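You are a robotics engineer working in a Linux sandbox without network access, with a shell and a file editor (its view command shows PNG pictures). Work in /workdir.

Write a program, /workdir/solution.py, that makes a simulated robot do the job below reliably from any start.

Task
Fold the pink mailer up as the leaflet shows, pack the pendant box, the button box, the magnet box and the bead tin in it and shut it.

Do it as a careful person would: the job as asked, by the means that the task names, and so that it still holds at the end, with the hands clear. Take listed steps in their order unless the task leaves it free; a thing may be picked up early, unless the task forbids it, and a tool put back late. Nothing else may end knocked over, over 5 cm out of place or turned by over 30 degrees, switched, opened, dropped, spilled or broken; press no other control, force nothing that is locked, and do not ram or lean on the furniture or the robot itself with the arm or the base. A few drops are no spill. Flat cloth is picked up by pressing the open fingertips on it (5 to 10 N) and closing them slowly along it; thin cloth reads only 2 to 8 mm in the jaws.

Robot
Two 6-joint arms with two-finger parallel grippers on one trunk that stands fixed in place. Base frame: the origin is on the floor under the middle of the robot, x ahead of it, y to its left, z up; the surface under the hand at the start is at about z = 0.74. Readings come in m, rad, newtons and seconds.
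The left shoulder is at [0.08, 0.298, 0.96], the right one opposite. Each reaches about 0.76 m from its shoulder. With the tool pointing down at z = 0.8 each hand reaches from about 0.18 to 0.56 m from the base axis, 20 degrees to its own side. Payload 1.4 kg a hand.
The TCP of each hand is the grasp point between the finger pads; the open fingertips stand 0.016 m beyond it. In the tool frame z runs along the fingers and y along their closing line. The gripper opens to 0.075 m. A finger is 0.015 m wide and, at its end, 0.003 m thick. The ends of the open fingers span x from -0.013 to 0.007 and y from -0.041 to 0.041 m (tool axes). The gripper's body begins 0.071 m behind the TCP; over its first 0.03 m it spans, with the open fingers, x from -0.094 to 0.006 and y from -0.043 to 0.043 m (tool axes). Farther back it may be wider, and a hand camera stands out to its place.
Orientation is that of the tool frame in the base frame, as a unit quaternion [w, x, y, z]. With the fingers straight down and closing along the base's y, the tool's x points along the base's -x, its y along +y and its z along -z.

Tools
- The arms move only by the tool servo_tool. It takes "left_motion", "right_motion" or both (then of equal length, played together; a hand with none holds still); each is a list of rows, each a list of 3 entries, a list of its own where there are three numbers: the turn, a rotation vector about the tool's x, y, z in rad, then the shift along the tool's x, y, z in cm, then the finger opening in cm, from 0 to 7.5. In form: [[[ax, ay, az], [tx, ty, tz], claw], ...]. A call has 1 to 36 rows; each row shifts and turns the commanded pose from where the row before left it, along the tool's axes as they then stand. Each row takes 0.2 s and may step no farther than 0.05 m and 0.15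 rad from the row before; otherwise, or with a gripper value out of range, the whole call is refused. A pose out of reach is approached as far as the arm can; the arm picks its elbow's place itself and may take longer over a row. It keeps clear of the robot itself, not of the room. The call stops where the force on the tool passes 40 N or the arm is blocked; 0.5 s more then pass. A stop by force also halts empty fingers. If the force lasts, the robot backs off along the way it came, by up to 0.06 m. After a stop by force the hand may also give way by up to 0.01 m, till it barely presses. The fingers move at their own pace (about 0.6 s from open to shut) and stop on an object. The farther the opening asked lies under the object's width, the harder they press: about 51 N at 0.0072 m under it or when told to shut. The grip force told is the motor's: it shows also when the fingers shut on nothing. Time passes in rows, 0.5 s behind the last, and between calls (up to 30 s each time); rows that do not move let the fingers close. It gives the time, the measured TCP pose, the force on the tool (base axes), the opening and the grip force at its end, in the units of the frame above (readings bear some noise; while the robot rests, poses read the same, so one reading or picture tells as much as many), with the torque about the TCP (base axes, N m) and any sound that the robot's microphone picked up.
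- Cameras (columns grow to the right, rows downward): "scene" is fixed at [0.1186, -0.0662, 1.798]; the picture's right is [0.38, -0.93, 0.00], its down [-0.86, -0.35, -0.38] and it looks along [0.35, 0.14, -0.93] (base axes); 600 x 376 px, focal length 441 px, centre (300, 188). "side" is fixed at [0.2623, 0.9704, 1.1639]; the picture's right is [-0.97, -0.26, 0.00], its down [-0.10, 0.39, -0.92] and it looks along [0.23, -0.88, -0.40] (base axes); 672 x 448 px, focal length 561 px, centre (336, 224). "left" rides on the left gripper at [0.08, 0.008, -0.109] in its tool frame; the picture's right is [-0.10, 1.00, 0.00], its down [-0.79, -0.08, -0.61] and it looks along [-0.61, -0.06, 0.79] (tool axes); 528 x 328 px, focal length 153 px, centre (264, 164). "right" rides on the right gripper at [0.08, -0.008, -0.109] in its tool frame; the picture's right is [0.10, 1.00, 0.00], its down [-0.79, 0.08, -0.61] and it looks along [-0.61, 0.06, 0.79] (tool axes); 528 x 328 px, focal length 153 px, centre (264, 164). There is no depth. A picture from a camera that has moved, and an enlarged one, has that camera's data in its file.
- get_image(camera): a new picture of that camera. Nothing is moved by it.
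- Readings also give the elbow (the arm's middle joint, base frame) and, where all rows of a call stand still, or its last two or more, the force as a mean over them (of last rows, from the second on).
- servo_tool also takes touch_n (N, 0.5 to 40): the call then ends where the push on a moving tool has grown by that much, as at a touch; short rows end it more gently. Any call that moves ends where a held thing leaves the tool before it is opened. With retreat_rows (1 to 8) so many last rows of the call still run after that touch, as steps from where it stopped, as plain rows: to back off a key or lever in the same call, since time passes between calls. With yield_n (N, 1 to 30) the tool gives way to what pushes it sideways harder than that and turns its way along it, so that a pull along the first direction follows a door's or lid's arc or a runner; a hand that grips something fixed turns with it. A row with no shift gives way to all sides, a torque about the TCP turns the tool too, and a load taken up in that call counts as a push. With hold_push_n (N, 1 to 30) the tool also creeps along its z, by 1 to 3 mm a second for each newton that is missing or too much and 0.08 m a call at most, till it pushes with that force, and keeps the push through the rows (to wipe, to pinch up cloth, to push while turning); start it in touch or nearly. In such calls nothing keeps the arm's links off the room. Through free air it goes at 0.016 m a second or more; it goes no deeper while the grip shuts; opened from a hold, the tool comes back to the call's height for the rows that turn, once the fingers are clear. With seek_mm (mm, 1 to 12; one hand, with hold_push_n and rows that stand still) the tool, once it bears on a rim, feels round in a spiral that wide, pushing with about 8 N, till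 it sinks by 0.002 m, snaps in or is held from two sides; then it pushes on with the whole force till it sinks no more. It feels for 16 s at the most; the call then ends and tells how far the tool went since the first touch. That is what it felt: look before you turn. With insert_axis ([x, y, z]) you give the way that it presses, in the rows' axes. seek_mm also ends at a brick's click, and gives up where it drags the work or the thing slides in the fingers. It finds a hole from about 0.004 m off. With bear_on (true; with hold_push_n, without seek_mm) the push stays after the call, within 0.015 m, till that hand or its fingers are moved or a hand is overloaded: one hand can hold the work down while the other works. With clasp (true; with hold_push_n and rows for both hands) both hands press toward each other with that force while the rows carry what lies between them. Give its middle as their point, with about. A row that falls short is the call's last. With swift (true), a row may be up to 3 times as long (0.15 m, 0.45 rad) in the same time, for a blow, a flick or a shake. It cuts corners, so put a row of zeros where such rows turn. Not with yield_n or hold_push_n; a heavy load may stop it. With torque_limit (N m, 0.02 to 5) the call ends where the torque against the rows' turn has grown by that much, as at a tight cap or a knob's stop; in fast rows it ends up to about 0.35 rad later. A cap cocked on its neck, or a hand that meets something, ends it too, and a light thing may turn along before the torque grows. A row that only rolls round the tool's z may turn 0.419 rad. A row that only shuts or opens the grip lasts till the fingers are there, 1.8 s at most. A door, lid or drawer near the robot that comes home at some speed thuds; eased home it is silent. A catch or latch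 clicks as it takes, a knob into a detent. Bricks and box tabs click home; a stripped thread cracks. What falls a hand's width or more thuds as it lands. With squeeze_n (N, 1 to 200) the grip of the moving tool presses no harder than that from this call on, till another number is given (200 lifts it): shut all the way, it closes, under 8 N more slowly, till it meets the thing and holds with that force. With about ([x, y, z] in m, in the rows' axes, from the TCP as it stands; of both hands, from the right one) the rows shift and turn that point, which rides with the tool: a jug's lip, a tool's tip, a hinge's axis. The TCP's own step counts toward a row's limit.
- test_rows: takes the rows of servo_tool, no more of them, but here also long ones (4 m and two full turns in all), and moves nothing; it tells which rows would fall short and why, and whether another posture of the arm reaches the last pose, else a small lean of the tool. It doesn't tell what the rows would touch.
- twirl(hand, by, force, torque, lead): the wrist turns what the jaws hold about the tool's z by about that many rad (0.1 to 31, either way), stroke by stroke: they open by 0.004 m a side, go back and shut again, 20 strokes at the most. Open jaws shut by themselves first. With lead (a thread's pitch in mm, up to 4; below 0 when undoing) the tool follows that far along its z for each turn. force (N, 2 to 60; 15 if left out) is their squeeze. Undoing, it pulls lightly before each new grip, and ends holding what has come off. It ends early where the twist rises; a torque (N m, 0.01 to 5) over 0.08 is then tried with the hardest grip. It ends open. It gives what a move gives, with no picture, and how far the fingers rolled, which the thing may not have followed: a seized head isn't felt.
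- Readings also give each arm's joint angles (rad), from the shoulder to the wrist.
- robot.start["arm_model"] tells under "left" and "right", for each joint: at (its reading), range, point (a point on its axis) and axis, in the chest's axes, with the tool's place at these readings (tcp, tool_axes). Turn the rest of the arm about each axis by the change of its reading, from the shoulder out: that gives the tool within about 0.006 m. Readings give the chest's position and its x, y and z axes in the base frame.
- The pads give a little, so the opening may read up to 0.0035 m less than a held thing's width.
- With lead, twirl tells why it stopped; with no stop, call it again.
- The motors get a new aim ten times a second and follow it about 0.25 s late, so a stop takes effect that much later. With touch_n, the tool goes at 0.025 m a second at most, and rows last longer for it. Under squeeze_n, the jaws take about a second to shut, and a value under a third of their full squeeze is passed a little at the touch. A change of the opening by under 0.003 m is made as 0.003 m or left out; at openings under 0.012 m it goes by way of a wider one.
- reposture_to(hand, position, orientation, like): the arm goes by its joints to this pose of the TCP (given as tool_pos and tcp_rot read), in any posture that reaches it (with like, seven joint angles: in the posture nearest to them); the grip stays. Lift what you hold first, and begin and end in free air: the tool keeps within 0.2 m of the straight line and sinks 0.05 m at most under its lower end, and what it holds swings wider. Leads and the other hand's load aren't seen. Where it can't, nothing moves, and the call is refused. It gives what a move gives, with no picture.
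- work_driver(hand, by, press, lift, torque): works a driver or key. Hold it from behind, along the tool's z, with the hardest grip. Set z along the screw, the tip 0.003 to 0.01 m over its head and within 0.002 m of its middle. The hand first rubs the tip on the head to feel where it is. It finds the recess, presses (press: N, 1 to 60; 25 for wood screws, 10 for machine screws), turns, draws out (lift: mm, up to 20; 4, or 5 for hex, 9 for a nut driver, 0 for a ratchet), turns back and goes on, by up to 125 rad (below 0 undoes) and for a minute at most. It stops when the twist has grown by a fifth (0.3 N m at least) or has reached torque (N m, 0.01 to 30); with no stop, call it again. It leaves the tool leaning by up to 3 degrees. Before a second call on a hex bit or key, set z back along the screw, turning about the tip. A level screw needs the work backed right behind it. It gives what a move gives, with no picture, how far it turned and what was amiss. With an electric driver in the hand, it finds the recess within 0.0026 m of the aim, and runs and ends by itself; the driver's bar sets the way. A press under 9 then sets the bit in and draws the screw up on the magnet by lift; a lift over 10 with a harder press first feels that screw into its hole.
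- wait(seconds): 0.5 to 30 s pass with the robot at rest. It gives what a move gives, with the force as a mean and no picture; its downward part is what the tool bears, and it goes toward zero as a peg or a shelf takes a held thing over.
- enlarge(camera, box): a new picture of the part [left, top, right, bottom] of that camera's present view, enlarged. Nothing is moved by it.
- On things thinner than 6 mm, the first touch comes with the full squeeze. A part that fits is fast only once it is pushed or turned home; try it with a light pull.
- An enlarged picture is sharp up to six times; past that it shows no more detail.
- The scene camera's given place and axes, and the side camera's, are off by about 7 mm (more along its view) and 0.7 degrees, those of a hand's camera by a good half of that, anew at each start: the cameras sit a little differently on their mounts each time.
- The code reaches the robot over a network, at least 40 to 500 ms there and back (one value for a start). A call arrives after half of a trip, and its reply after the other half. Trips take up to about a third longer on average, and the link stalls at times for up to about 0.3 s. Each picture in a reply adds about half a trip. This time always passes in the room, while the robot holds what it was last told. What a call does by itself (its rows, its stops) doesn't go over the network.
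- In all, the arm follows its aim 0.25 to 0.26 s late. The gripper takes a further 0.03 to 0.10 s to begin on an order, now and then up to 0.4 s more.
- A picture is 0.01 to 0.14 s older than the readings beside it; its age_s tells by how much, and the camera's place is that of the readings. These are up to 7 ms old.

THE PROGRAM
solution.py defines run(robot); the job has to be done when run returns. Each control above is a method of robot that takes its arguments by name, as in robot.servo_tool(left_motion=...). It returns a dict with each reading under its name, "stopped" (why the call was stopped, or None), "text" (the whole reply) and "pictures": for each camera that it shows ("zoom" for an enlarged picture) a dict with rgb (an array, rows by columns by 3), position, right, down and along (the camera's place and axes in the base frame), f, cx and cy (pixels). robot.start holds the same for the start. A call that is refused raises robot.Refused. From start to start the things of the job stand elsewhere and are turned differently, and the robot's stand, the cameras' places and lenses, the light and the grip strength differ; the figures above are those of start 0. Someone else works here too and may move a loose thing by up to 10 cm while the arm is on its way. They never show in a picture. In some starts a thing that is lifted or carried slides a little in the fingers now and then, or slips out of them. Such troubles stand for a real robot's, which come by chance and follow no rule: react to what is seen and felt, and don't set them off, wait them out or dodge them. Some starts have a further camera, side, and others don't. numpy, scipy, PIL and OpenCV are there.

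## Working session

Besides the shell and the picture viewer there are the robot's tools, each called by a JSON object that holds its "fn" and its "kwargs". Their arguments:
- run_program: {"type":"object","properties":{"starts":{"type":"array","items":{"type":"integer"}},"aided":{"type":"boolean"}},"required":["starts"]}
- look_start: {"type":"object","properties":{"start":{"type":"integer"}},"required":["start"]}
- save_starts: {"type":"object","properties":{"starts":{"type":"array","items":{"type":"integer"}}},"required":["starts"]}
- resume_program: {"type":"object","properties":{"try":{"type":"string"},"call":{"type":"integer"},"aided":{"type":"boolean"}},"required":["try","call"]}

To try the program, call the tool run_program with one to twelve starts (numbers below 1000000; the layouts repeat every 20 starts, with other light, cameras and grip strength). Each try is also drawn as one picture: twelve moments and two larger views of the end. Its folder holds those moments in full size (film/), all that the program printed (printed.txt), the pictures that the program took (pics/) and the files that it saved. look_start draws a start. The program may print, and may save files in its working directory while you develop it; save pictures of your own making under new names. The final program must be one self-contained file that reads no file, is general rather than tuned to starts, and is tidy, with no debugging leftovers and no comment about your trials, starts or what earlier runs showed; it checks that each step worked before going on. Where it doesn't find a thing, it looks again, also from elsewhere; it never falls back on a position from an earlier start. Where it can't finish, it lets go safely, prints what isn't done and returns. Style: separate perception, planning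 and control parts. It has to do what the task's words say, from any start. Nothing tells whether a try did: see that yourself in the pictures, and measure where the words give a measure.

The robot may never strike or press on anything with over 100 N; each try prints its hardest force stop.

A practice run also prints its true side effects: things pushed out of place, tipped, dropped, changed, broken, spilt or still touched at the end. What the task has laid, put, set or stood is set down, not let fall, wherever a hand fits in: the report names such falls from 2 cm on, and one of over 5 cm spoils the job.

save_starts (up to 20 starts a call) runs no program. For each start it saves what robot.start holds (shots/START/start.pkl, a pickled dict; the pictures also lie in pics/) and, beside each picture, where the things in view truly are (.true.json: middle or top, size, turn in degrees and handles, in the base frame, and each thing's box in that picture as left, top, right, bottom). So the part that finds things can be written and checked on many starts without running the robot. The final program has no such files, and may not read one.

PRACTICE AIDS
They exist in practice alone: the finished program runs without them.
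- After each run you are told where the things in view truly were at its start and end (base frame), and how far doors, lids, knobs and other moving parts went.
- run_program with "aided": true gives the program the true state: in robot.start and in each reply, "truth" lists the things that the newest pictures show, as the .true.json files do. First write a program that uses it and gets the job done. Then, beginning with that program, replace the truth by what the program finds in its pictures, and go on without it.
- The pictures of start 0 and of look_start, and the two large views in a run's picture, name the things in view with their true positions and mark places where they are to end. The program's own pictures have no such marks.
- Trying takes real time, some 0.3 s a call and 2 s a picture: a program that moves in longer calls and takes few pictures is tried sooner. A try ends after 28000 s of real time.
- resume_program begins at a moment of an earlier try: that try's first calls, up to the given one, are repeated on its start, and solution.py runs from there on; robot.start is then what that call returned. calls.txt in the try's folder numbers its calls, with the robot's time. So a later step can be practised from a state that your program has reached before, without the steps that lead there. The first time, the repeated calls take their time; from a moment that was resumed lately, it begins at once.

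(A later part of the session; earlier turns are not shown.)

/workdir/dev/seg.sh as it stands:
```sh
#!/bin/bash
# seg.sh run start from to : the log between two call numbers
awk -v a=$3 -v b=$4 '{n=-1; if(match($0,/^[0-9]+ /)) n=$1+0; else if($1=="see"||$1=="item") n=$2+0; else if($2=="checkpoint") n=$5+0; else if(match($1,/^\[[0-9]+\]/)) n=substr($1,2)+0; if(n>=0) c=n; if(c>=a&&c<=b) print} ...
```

```bash
cd /workdir && dev/seg.sh 070 13 0 120 | head -90; echo ......; dev/seg.sh 070 13 410 520
```

```text
== checkpoint cal
   see 5 (327,64,-97.4) sc 0.81 
   see 9 (329,64,-97.7) sc 0.79 
   see 13 (327,64,-97.7) sc 0.77 
   see 17 (327,64,-97.7) sc 0.79 
   see 21 (327,64,-97.7) sc 0.78 
== checkpoint clear
   item 24 scene but (280,350,60) 0.73 1.00 0.34 0.44 miss [-1.7  1.9] 1
   item 25 scene mag (387,-234,74) 0.15 0.11 1.00 0.54 miss [ 2.6 -2. ] -0
   item 26 scene pen (493,334,22) 1.00 0.79 0.52 0.46 miss [0.6 3.4] 0
   item 27 scene bea (300,-263,0) 0.25 0.27 0.34 1.00 miss [ 1.9 -2.5]
table 148.0 648.0
   item 30 left pen (493,336,22) 0.96 miss [0.6 0.9] 0
32 t28 down |l -292,127,5 lag 0,1,-1 F 0,1,-1 w75 | 
33 t30 closed on 46 |l -292,127,4 lag 0,1,-1 F 1,0,1 w46 | 
35 t32 brought |l -324,71,11 lag -2,-2,1 F -1,1,-2 w46 | 
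36 t34 brought |l -326,71,4 lag 0,-1,0 F 0,0,2 w46 | 
   item 41 left but (275,349,60) 0.78 miss [3.8 2.9] 1
43 t41 down |l -275,-89,4 lag 0,-1,0 F -1,0,1 w75 | 
44 t43 closed on 44 |l -276,-89,3 lag 1,-1,0 F 1,0,1 w44 | 
46 t46 brought |l -417,26,11 lag -4,-1,0 F 1,0,-1 w44 | 
47 t47 brought |l -419,26,4 lag -2,-1,0 F 0,1,0 w44 | 
   item 52 right mag (388,-236,-16) 1.00 miss [ 1.1 -0.5] -0
56 t57 down |r 291,99,5 lag -1,0,0 F -1,-1,2 w75 | 
57 t58 closed on 50 |r 292,99,5 lag -2,0,0 F 1,-1,9 w50 | 
59 t61 brought |r 425,170,12 lag 2,1,1 F 0,-1,1 w50 | 
60 t62 brought |r 427,170,5 lag 0,1,0 F -1,1,2 w50 | 
   item 67 right bea (300,-261,0) 1.00 miss [ 1.4 -4.5]
71 t73 down |r 325,17,5 lag 0,1,0 F 1,-2,4 w75 | 
72 t75 closed on 48 |r 325,17,5 lag 0,0,0 F 1,0,4 w47 | 
74 t77 brought |r 457,72,12 lag 0,-2,1 F 0,1,1 w47 | 
75 t78 brought |r 457,71,5 lag 0,-1,0 F 0,-1,3 w47 | 
== checkpoint place
   see 81 (328,64,-97.7) sc 0.78 
83 t88 slide down |l -143,39,3 lag 0,0,-2 F 0,-2,6 |r 142,34,5 lag 2,5,-5 F 4,-1,13 | 
84 t90 slid |l -142,40,3 lag 8,-5,-1 F -4,1,7 |r 140,35,5 lag 16,7,-7 F -2,-2,9 |box -6,0,2 -1 t0 | 
85 t91 slid |l -140,39,4 lag 6,-4,-2 F -3,2,7 |r 139,37,5 lag 17,9,-6 F -3,-2,8 |box -10,1,2 -1 t0 | 
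   see 90 (332,11,-90.7) sc 0.80 
92 t99 slide down |l -143,38,4 lag 0,2,-3 F -1,-1,5 |r 140,36,4 lag 3,3,-4 F 4,-1,15 | 
93 t100 slid |l -143,37,4 lag 8,-4,-2 F -6,-1,11 |r 139,37,5 lag 18,-2,-7 F -4,1,11 |box -5,1,2 -1 t0 | 
94 t100 slid |l -141,37,4 lag 9,-2,-1 F -6,0,9 |r 140,37,5 lag 17,0,-6 F -3,-2,9 |box -3,1,2 +0 t0 | 
   see 99 (331,3,-90.3) sc 0.81 
   see 103 (331,3,-90.4) sc 0.79 
   see 107 (331,3,-90.3) sc 0.80 
   see 111 (332,3,-90.3) sc 0.76 
   see 115 (332,3,-90.4) sc 0.77 
   see 119 (332,4,-90.3) sc 0.79 
== checkpoint walls
== creaseside119
......
410 t589 press 8 |r 81,17,17 lag 9,-12,-15 F 1,-6,27 w10 |box 1,3,1 +2 t0 | RI=103 RT=78
   [411] heard: click
411 t590 press 14 |r 82,16,15 lag 12,-18,-17 F 0,-4,28 w10 |box 1,3,1 +2 t0 | RI=99 RT=82
413 t595 pressed home |r 81,14,11 lag 15,-26,-22 F -2,-3,28 w13 |box 1,3,2 +2 t0 | RI=89 RT=91
415 t598 eased |r 80,13,21 lag 0,0,1 F 0,-1,-1 w16 |box 2,3,2 +2 t0 | 
   see 420 (438,4,-89.5) sc 0.73 miss [ 0.7 -0.4] -0.9 
== checkpoint pack
   see 424 (424,1,-89.5) sc 0.76 miss [ 1.  -0.6] -0.8 
   see 430 (424,1,-89.4) sc 0.72 miss [ 1.1 -0.3] -0.9 
   item 433 scene pen (446,374,30) 1.00 0.79 0.57 0.53 miss [4.2 2.7] -0
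   item 436 left pen (444,378,28) 0.95 miss [ 5.7 -0.8] 1
438 t620 down |l -376,24,3 lag 0,0,0 F 1,-2,6 w75 |box 1,0,1 -1 t0 | LT=90 BW=89
439 t622 closed on 46 |l -378,24,3 lag 1,0,0 F 1,0,6 w46 |box 1,0,1 -1 t0 | 
   [440] heard: thud / stopped in row 14 (left hand): the held thing left the tool
440 t627 brought |l -92,-24,108 lag 0,0,0 F 0,1,0 |box 1,0,1 -1 t0 | 
440 t627 stowed |l -92,-24,108 lag 0,0,0 F 0,1,0 |box 1,0,1 -1 t0 | 
   item 444 scene pen (414,-9,2) 0.28 miss [-15.5 149.5] -2
   item 447 scene but (413,475,75) 0.83 1.00 0.27 0.45 miss [4.4 3.1] -0
   item 448 scene pen (397,139,0) 1.00 0.75 0.34 0.50 miss [1.9 1.4] -0
   item 451 left pen (399,138,0) 0.99 miss [-0.1  2.4] -0
454 t641 down |l -136,-25,3 lag 2,2,-2 F -1,0,4 w75 |box 1,0,1 -1 t0 | 
455 t642 closed on 64 |l -137,-26,3 lag 3,3,-2 F -1,-3,2 w64 |box 1,0,1 -1 t0 | 
456 t648 brought |l -3,-2,102 lag 3,2,-1 F -2,-2,-2 w64 |box 0,0,1 -1 t0 | 
458 t650 brought |l 3,1,35 lag 0,1,-3 F 0,0,1 w64 |box 1,0,3 -1 t1 | 
459 t652 brought |l 3,2,9 lag 0,0,0 F -1,-2,3 w64 |box 1,1,2 -1 t0 | 
460 t654 stowed |l 3,2,9 lag 0,0,0 F -1,-1,0 w75 |box 3,3,2 +0 t0 | 
   item 464 scene pen (426,0,-88) 0.99 miss [ 0.7 -1.2] -1
   item 467 scene but (413,475,75) 0.83 1.00 0.28 0.44 miss [4.4 3.1] -0
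   item 470 left but (411,479,74) 0.95 miss [ 6.9 -0.9] 1
474 t670 down |l -477,-8,7 lag 1,0,0 F 1,0,0 w75 |box 3,3,1 +0 t0 | 
475 t672 closed on 44 |l -477,-7,6 lag 1,-1,1 F 0,0,0 w44 |box 3,3,1 +0 t0 | 
   [476] stopped in row 7 (left hand): the held thing left the tool
476 t673 brought |l -339,-16,32 lag 0,0,0 F 0,1,-1 w28 |box 3,3,1 +0 t0 | 
476 t673 stowed |l -339,-16,32 lag 0,0,0 F 0,1,-1 w28 |box 3,3,1 +0 t0 | 
   item 479 scene but (423,0,-90) 0.83 miss [-10.5 392.9] -37
   item 482 scene mag (442,-378,-40) 0.27 0.39 1.00 0.55 miss [-1.8 -4.4] 1
   item 485 right mag (442,-381,52) 1.00 miss [-1.8 -0.9] -1
487 t685 down |r 383,12,5 lag 0,2,-1 F -2,1,7 w75 |box 3,3,1 +0 t0 | 
488 t687 closed on 50 |r 384,11,4 lag -2,3,-1 F -1,-1,8 w50 |box 3,3,1 +0 t0 | 
489 t692 brought |r 1,-2,100 lag -1,2,1 F 2,-3,0 w50 |box 3,3,1 +0 t0 | 
491 t694 brought |r -1,3,51 lag 0,-1,-1 F 0,0,1 w50 |box 3,3,1 +0 t0 | 
492 t696 brought |r 0,3,25 lag -1,-1,0 F 1,0,2 w50 |box 3,3,1 +0 t0 | 
493 t697 stowed |r 1,3,25 lag -1,-1,0 F 2,-1,0 w62 |box 1,3,1 -1 t0 | 
   item 497 scene mag (420,5,0) 1.00 miss [ 4.7 -1.2] 1
   item 500 scene bea (337,-397,0) 0.23 0.30 0.33 1.00 miss [-2.5 -2.5]
   item 503 right bea (336,-399,0) 1.00 miss [-1.5 -0.5]
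506 t711 down |r 399,-94,5 lag -1,0,0 F -2,-1,5 w75 |box 1,3,1 -1 t0 | 
507 t713 closed on 48 |r 399,-93,6 lag -1,0,0 F 0,-1,0 w46 |box 1,3,1 -1 t0 | 
508 t717 brought |r -1,0,99 lag 1,0,4 F 2,-1,-1 w46 |box 1,3,1 -1 t0 | 
510 t719 brought |r 1,1,67 lag -1,-1,3 F 0,-1,1 w46 |box 1,3,1 -1 t0 | 
511 t722 brought |r 1,1,41 lag 0,0,0 F -1,-1,1 w46 |box 1,3,1 -1 t0 | 
512 t723 stowed |r 0,0,40 lag 1,0,0 F 1,-1,0 w60 |box 1,3,1 -1 t0 | 
   item 516 scene bea (416,0,0) 0.99 miss [ 5.2 -2.1]
== checkpoint flaps
   see 520 (427,1,-89.6) sc 0.70 miss [ 0.8 -0.5] -0.7 
== foldwing520
```

```bash
cd /workdir && cat src/25_table.py src/30_eyes.py; ls runs/070_start17 runs/070_start17/pics | head -60; cat dev/it.py
```

```text
class TableMap(Plan):
    """What a view of the scene camera tells about the table round the mailer."""

    def __init__(self, view, box):
        super().__init__(4.0)
        self.x, self.y = np.moveaxis(self.places, -1, 0)
        colour, self.shown = self.draw(view, view.colour)
        mailer = self.draw(view, view.silhouette(box.corners(), 8))[0] > 0
        self.taken = ndimage.binary_opening((self.unlike_wood(colour, self.shown & ~mailer, box) > 1) & self.shown & ~mailer)
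        blobs, count = ndimage.label(ndimage.binary_fill_holes(self.taken) & self.shown & ~mailer)
        areas = np.bincount(blobs.ravel()) * self.cell**2
        self.spots = [spot for k in range(1, count + 1) if 700 < areas[k] < 9000 for spot in self.middles(blobs == k)]
        fixed = self.taken & (areas[blobs] >= 9000) & (np.abs(self.y) < 200)
        self.front = np.max(self.x[fixed & (self.x < box.origin[0])], initial=100)
        self.back = np.min(self.x[fixed & (self.x > box.origin[0])], initial=900)

    def unlike_wood(self, colour, shown, box):
        """Over 1 where a cell's colour is not the table's, which is fitted outward from the mailer. Shade counts little."""
        x, y = (self.x - box.origin[0] - 40) / 400, (self.y - box.origin[1]) / 400
        terms = np.stack([np.ones_like(x), x, y, x * x, x * y, y * y], -1)
        wood = np.median(colour[shown & (np.abs(x) < 0.35) & (np.abs(y) < 1.1)], 0)
        for reach in (0.4, 0.5, 0.7, 1, 1, 1):
            light = (colour - wood).mean(-1)
            tint = np.linalg.norm(colour - wood - light[..., None], axis=-1)
            unlike = np.linalg.norm([tint / 0.09, np.maximum(light, 0) / 0.25, np.minimum(light, 0) / 0.7], axis=0)
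            bare = shown & (unlike < 0.8) & (light > -0.25) & (np.abs(x) < reach) & (np.abs(y) < 1.4)
            wood = terms @ np.linalg.lstsq(terms[bare], colour[bare], rcond=None)[0]
        return unlike

    def middles(self, blob):
        """The middle of each thing in a blob."""
        depth = ndimage.distance_transform_edt(blob) * self.cell
        while depth.max() > 11:
            spot = self.places[np.unravel_index(depth.argmax(), depth.shape)]
            depth[np.linalg.norm(self.places - spot, axis=-1) < 42] = 0
            yield spot


def top_outline(name):
    """Points round an item's top, or the round tin's label, and the way outward at each."""
    if name == "bead tin":
        outward = np.array([(cos(t), sin(t)) for t in np.arange(32) * 360 / 32])
        return outward * TIN_LABEL / 2, outward
    sides = vec((1, 0), (0, 1), (-1, 0), (0, -1))
    points = [(out + share * out[::-1]) * ITEMS[name] / 2 for out in sides for share in np.linspace(-0.8, 0.8, 8)]
    return np.array(points), np.repeat(sides, 8, 0)


def colour_gap(a, b):
    """How far two colours differ, with a change of brightness at half weight."""
    return np.linalg.norm(a - b - (a - b).mean(-1, keepdims=True) / 2, axis=-1)


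def fit_item(view, name, near, reach, z=TABLE + ITEM_HEIGHT):
    """Where within reach of near the item's top fits best: a step all round its outline, and one hue inside."""
    half = reach + 50
    plan = Plan(0.5, near - half, near + half)
    colour, shown = plan.draw(view, view.colour, z)
    points, outward = top_outline(name)
    best = Item(name, near, 0.0, 0.0)
    for span, step, swing, gap in ((reach, 2.0, np.arange(-90, 90, 5), 2.5), (3, 0.5, np.arange(-6, 6.1, 1.5), 1.5)):
        shifts = np.arange(-span, span + 0.1, step)
        centres = best.xy + np.stack(np.meshgrid(shifts, shifts), -1).reshape(-1, 2)
        found = []
        for yaw in [0.0] if name == "bead tin" else best.yaw + swing:
            rings = np.array([points - gap * outward, points + gap * outward]) @ turn(yaw * UP)[:2, :2].T
            cells = plan.cells(centres[:, None] + rings[:, None])
            (inside, outside), weight = colour[cells], shown[cells].all(0)
            own = (inside * weight[..., None]).sum(1, keepdims=True) / np.maximum(weight.sum(1), 1)[:, None, None]
            contrast = 2 * colour_gap(inside, outside) - colour_gap(inside, own)
            scores = (np.tanh(contrast / 0.2) * weight).sum(1) / (0.7 * weight.sum(1) + 0.3 * len(points))
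            found.append(Item(name, centres[scores.argmax()], yaw, scores.max()))
        best = max(found, key=lambda item: item.score)
    return best


class Eyes:
    """Takes the pictures, learns the errors of the cameras and the arms, and follows the mailer."""

    def __init__(self, arms):
        self.arms, self.errors = arms, arms.errors
        start = arms.robot.start["pictures"]
        self.errors["scene"] = np.zeros(6)
        self.doubt = np.diag(vec(5, 5, 8, 0.5, 0.5, 0.5, *[7, 7, 4, 0.6, 1, 1, 2.3, 1.8, 3.2] * 2) ** 2)
        self.whole = {"scene": View(start["scene"])}
        for hand in HANDS:
            self.whole[hand] = View(start[hand], hand, arms.as_read(hand))
            self.errors[hand + " mount"] = fit_mount([self.whole[hand]])

    def prepare(self, picture, name):
        """A view with its camera set right and the arms hidden."""
        view = View(picture, name, self.arms.as_read(name) if name in HANDS else None)
        view.camera = view.placed(self.errors)
        for hand in HANDS:
            solids = arm_solids(hand, self.arms.pose(hand))
            view.hidden |= view.silhouette(solids[8:16], 3) if hand == name else view.silhouette(solids, 10)
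        return view

    def take(self, name):
        return self.prepare(self.arms.call("get_image", camera=name)["pictures"][name], name)

    def close_up(self, points, margin=30, name="scene"):
        """An enlarged view of these points."""
        whole = self.whole[name]
        height, width = whole.hidden.shape
        camera = whole.placed(self.errors)
        if name in HANDS:
            now = self.arms.pose(name)
            camera = rigid(now.R, now.p) @ np.linalg.inv(rigid(whole.pose.R, whole.pose.p)) @ whole.given
        pixels = whole.project(np.concatenate([points + margin * vec(x, y, 0) for x in (-1, 1) for y in (-1, 1)]), camera)
        low = np.clip(pixels.min(0), 0, (width - 20, height - 20))
        high = np.clip(pixels.max(0), low + 20, (width, height))
        return self.prepare(self.arms.call("enlarge", camera=name, box=np.r_[low, high].astype(int).tolist())["pictures"]["zoom"], name)

    def views(self, box, hands):
        return [self.close_up(outline_points(box.panel_frames()), 30, name) for name in ("scene", *hands)]

    def learn(self, guess, views):
        """The fit of the flat blank and of the errors. A hand's view that stays at odds with it is left out."""
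        spread = {"x": 25, "y": 25, "yaw": 5}
        fit = Fit(Fit(guess, views[:1], self.errors, spread).refine((30, 20, 14, 10, 6, 4)).box, views, self.errors, spread, self.doubt)
        for view in views[1:]:
            fit.align(view)
        fit.refine((20, 14, 10, 6, 4, 2.5, 2.5))
        return fit if len(fit.fitting) == len(views) or views[0] not in fit.fitting else self.learn(guess, fit.fitting)

    def find_flat(self, box=None):
        """The flat blank, or None. Each sight of it also tells more about the errors."""
        for guess in (box, None) if box else (None,):
            guess = guess or search_mailer(self.take("scene"), Mailer((400, 0, TABLE), 0), 500, 180)
            fit = self.learn(guess, self.views(guess, ()) + [self.take(hand) for hand in HANDS])
            seen(self, fit)
            if fit.score() > 0.5:
                self.errors.update({name: fit.errors[name] for name in ("scene",) + HANDS})
                self.doubt = fit.covariance[:len(self.doubt), :len(self.doubt)]
                return fit.box
        return None

    def follow(self, box, doubtful, fixed, hands):
        """The mailer as the scene camera and these hands now show it, or None."""
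        for moved_off in (False, True):
            guess = search_mailer(self.take("scene"), box, 160, 60) if moved_off else box
            fit = fit_folds(self.views(guess, hands), self.errors, guess, doubtful, fixed)
            seen(self, fit, guess, doubtful, fixed)
            if fit.score() > 0.45:
                return fit.box.folded({"base": 0.0})
        return None

    def identify(self, names, near, reach=20, camera="scene", z=TABLE + ITEM_HEIGHT):
        """Which of these items lies within reach of a place, or None."""
        view = self.close_up(vec(*near, z)[None], reach + 50, camera)
        fits = [fit_item(view, name, near, reach, z) for name in names]
        seen_item(self, view, fits)
        best = max(fits, key=lambda item: item.score)
        return best if best.score > (0.8 if camera == "scene" else 0.65) else None

    def scan_table(self, box, wanted):
        """A map of the table, and the items found on it. wanted: their names, each with the place to look at first."""
        view = self.take("scene")
        table, items = TableMap(view, box), {}
        for spot in sorted(table.spots, key=lambda spot: min(np.linalg.norm(spot - place) for place in wanted.values())):
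            near = view.on_plane(view.project(vec(*spot, TABLE)), TABLE + ITEM_HEIGHT)[:2]
            item = table.front < near[0] < 830 and self.identify(ITEMS, near, 16)
            if item and (item.name not in items or item.score > items[item.name].score):
                items[item.name] = item
            if all(name in items and items[name].score > 0.95 for name in wanted):
                break
        return table, items
runs/070_start17:
calls.txt
ck_000_cal_t0.00.pkl
ck_021_clear_t18.80.pkl
film
film.png
item_024.pkl
item_025.pkl
item_026.pkl
item_027.pkl
item_030.pkl
item_034.pkl
item_037.pkl
item_041.pkl
item_044.pkl
item_048.pkl
item_051.pkl
item_055.pkl
item_058.pkl
item_062.pkl
item_065.pkl
item_069.pkl
item_072.pkl
item_076.pkl
item_079.pkl
item_083.pkl
log.txt
pics
printed.txt
see_005.pkl
see_009.pkl
see_013.pkl
see_017.pkl
see_021.pkl
solution.py

runs/070_start17/pics:
000_left.json
000_left.png
000_right.json
000_right.png
000_scene.json
000_scene.png
000_side.json
000_side.png
002_scene.json
002_scene.png
003_zoom.json
003_zoom.png
004_left.json
004_left.png
005_right.json
005_right.png
007_zoom.json
007_zoom.png
008_left.json
008_left.png
009_right.json
009_right.png
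012_zoom.json
# it.py files... : overlay of item fits
import sys; sys.path.insert(0,'/workdir'); 
exec(open('/workdir/solution.py').read())
ims=[]
for f in sys.argv[1:]:
    d=loadsee(f); v=d['views'][0]; img=np.ascontiguousarray(np.clip(v.rgb,0,255).astype(np.uint8)[...,::-1]); img[v.hidden>0]=img[v.hidden>0]*.7+np.array([50,0,0])
    for n,xy,yaw,sc in d['fits']:
        if sc>.6:
            P=top_outline(n)[0]@turn(yaw*UP)[:2,:2].T+xy; px=v.project(np.c_[P,np.full(len(P),TABLE+16)])
            for p in px: cv2.circle(img,tuple(p.astype(int)),2,dict(zip(ITEMS,[(0,0,255),(0,255,0),(255,0,0),(0,255,255)]))[n],-1)
    ims.append(img)
sheet(ims,2)
```

```bash
cd /workdir && DRY=1 python3 dev/it.py runs/070_start17/item_024.pkl runs/070_start17/item_030.pkl runs/070_start13/item_479.pkl runs/070_start13/item_464.pkl; ls -la pics/m.png
```

```text
-rw-r--r-- 1 agent agent 1081599 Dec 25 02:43 pics/m.png
```

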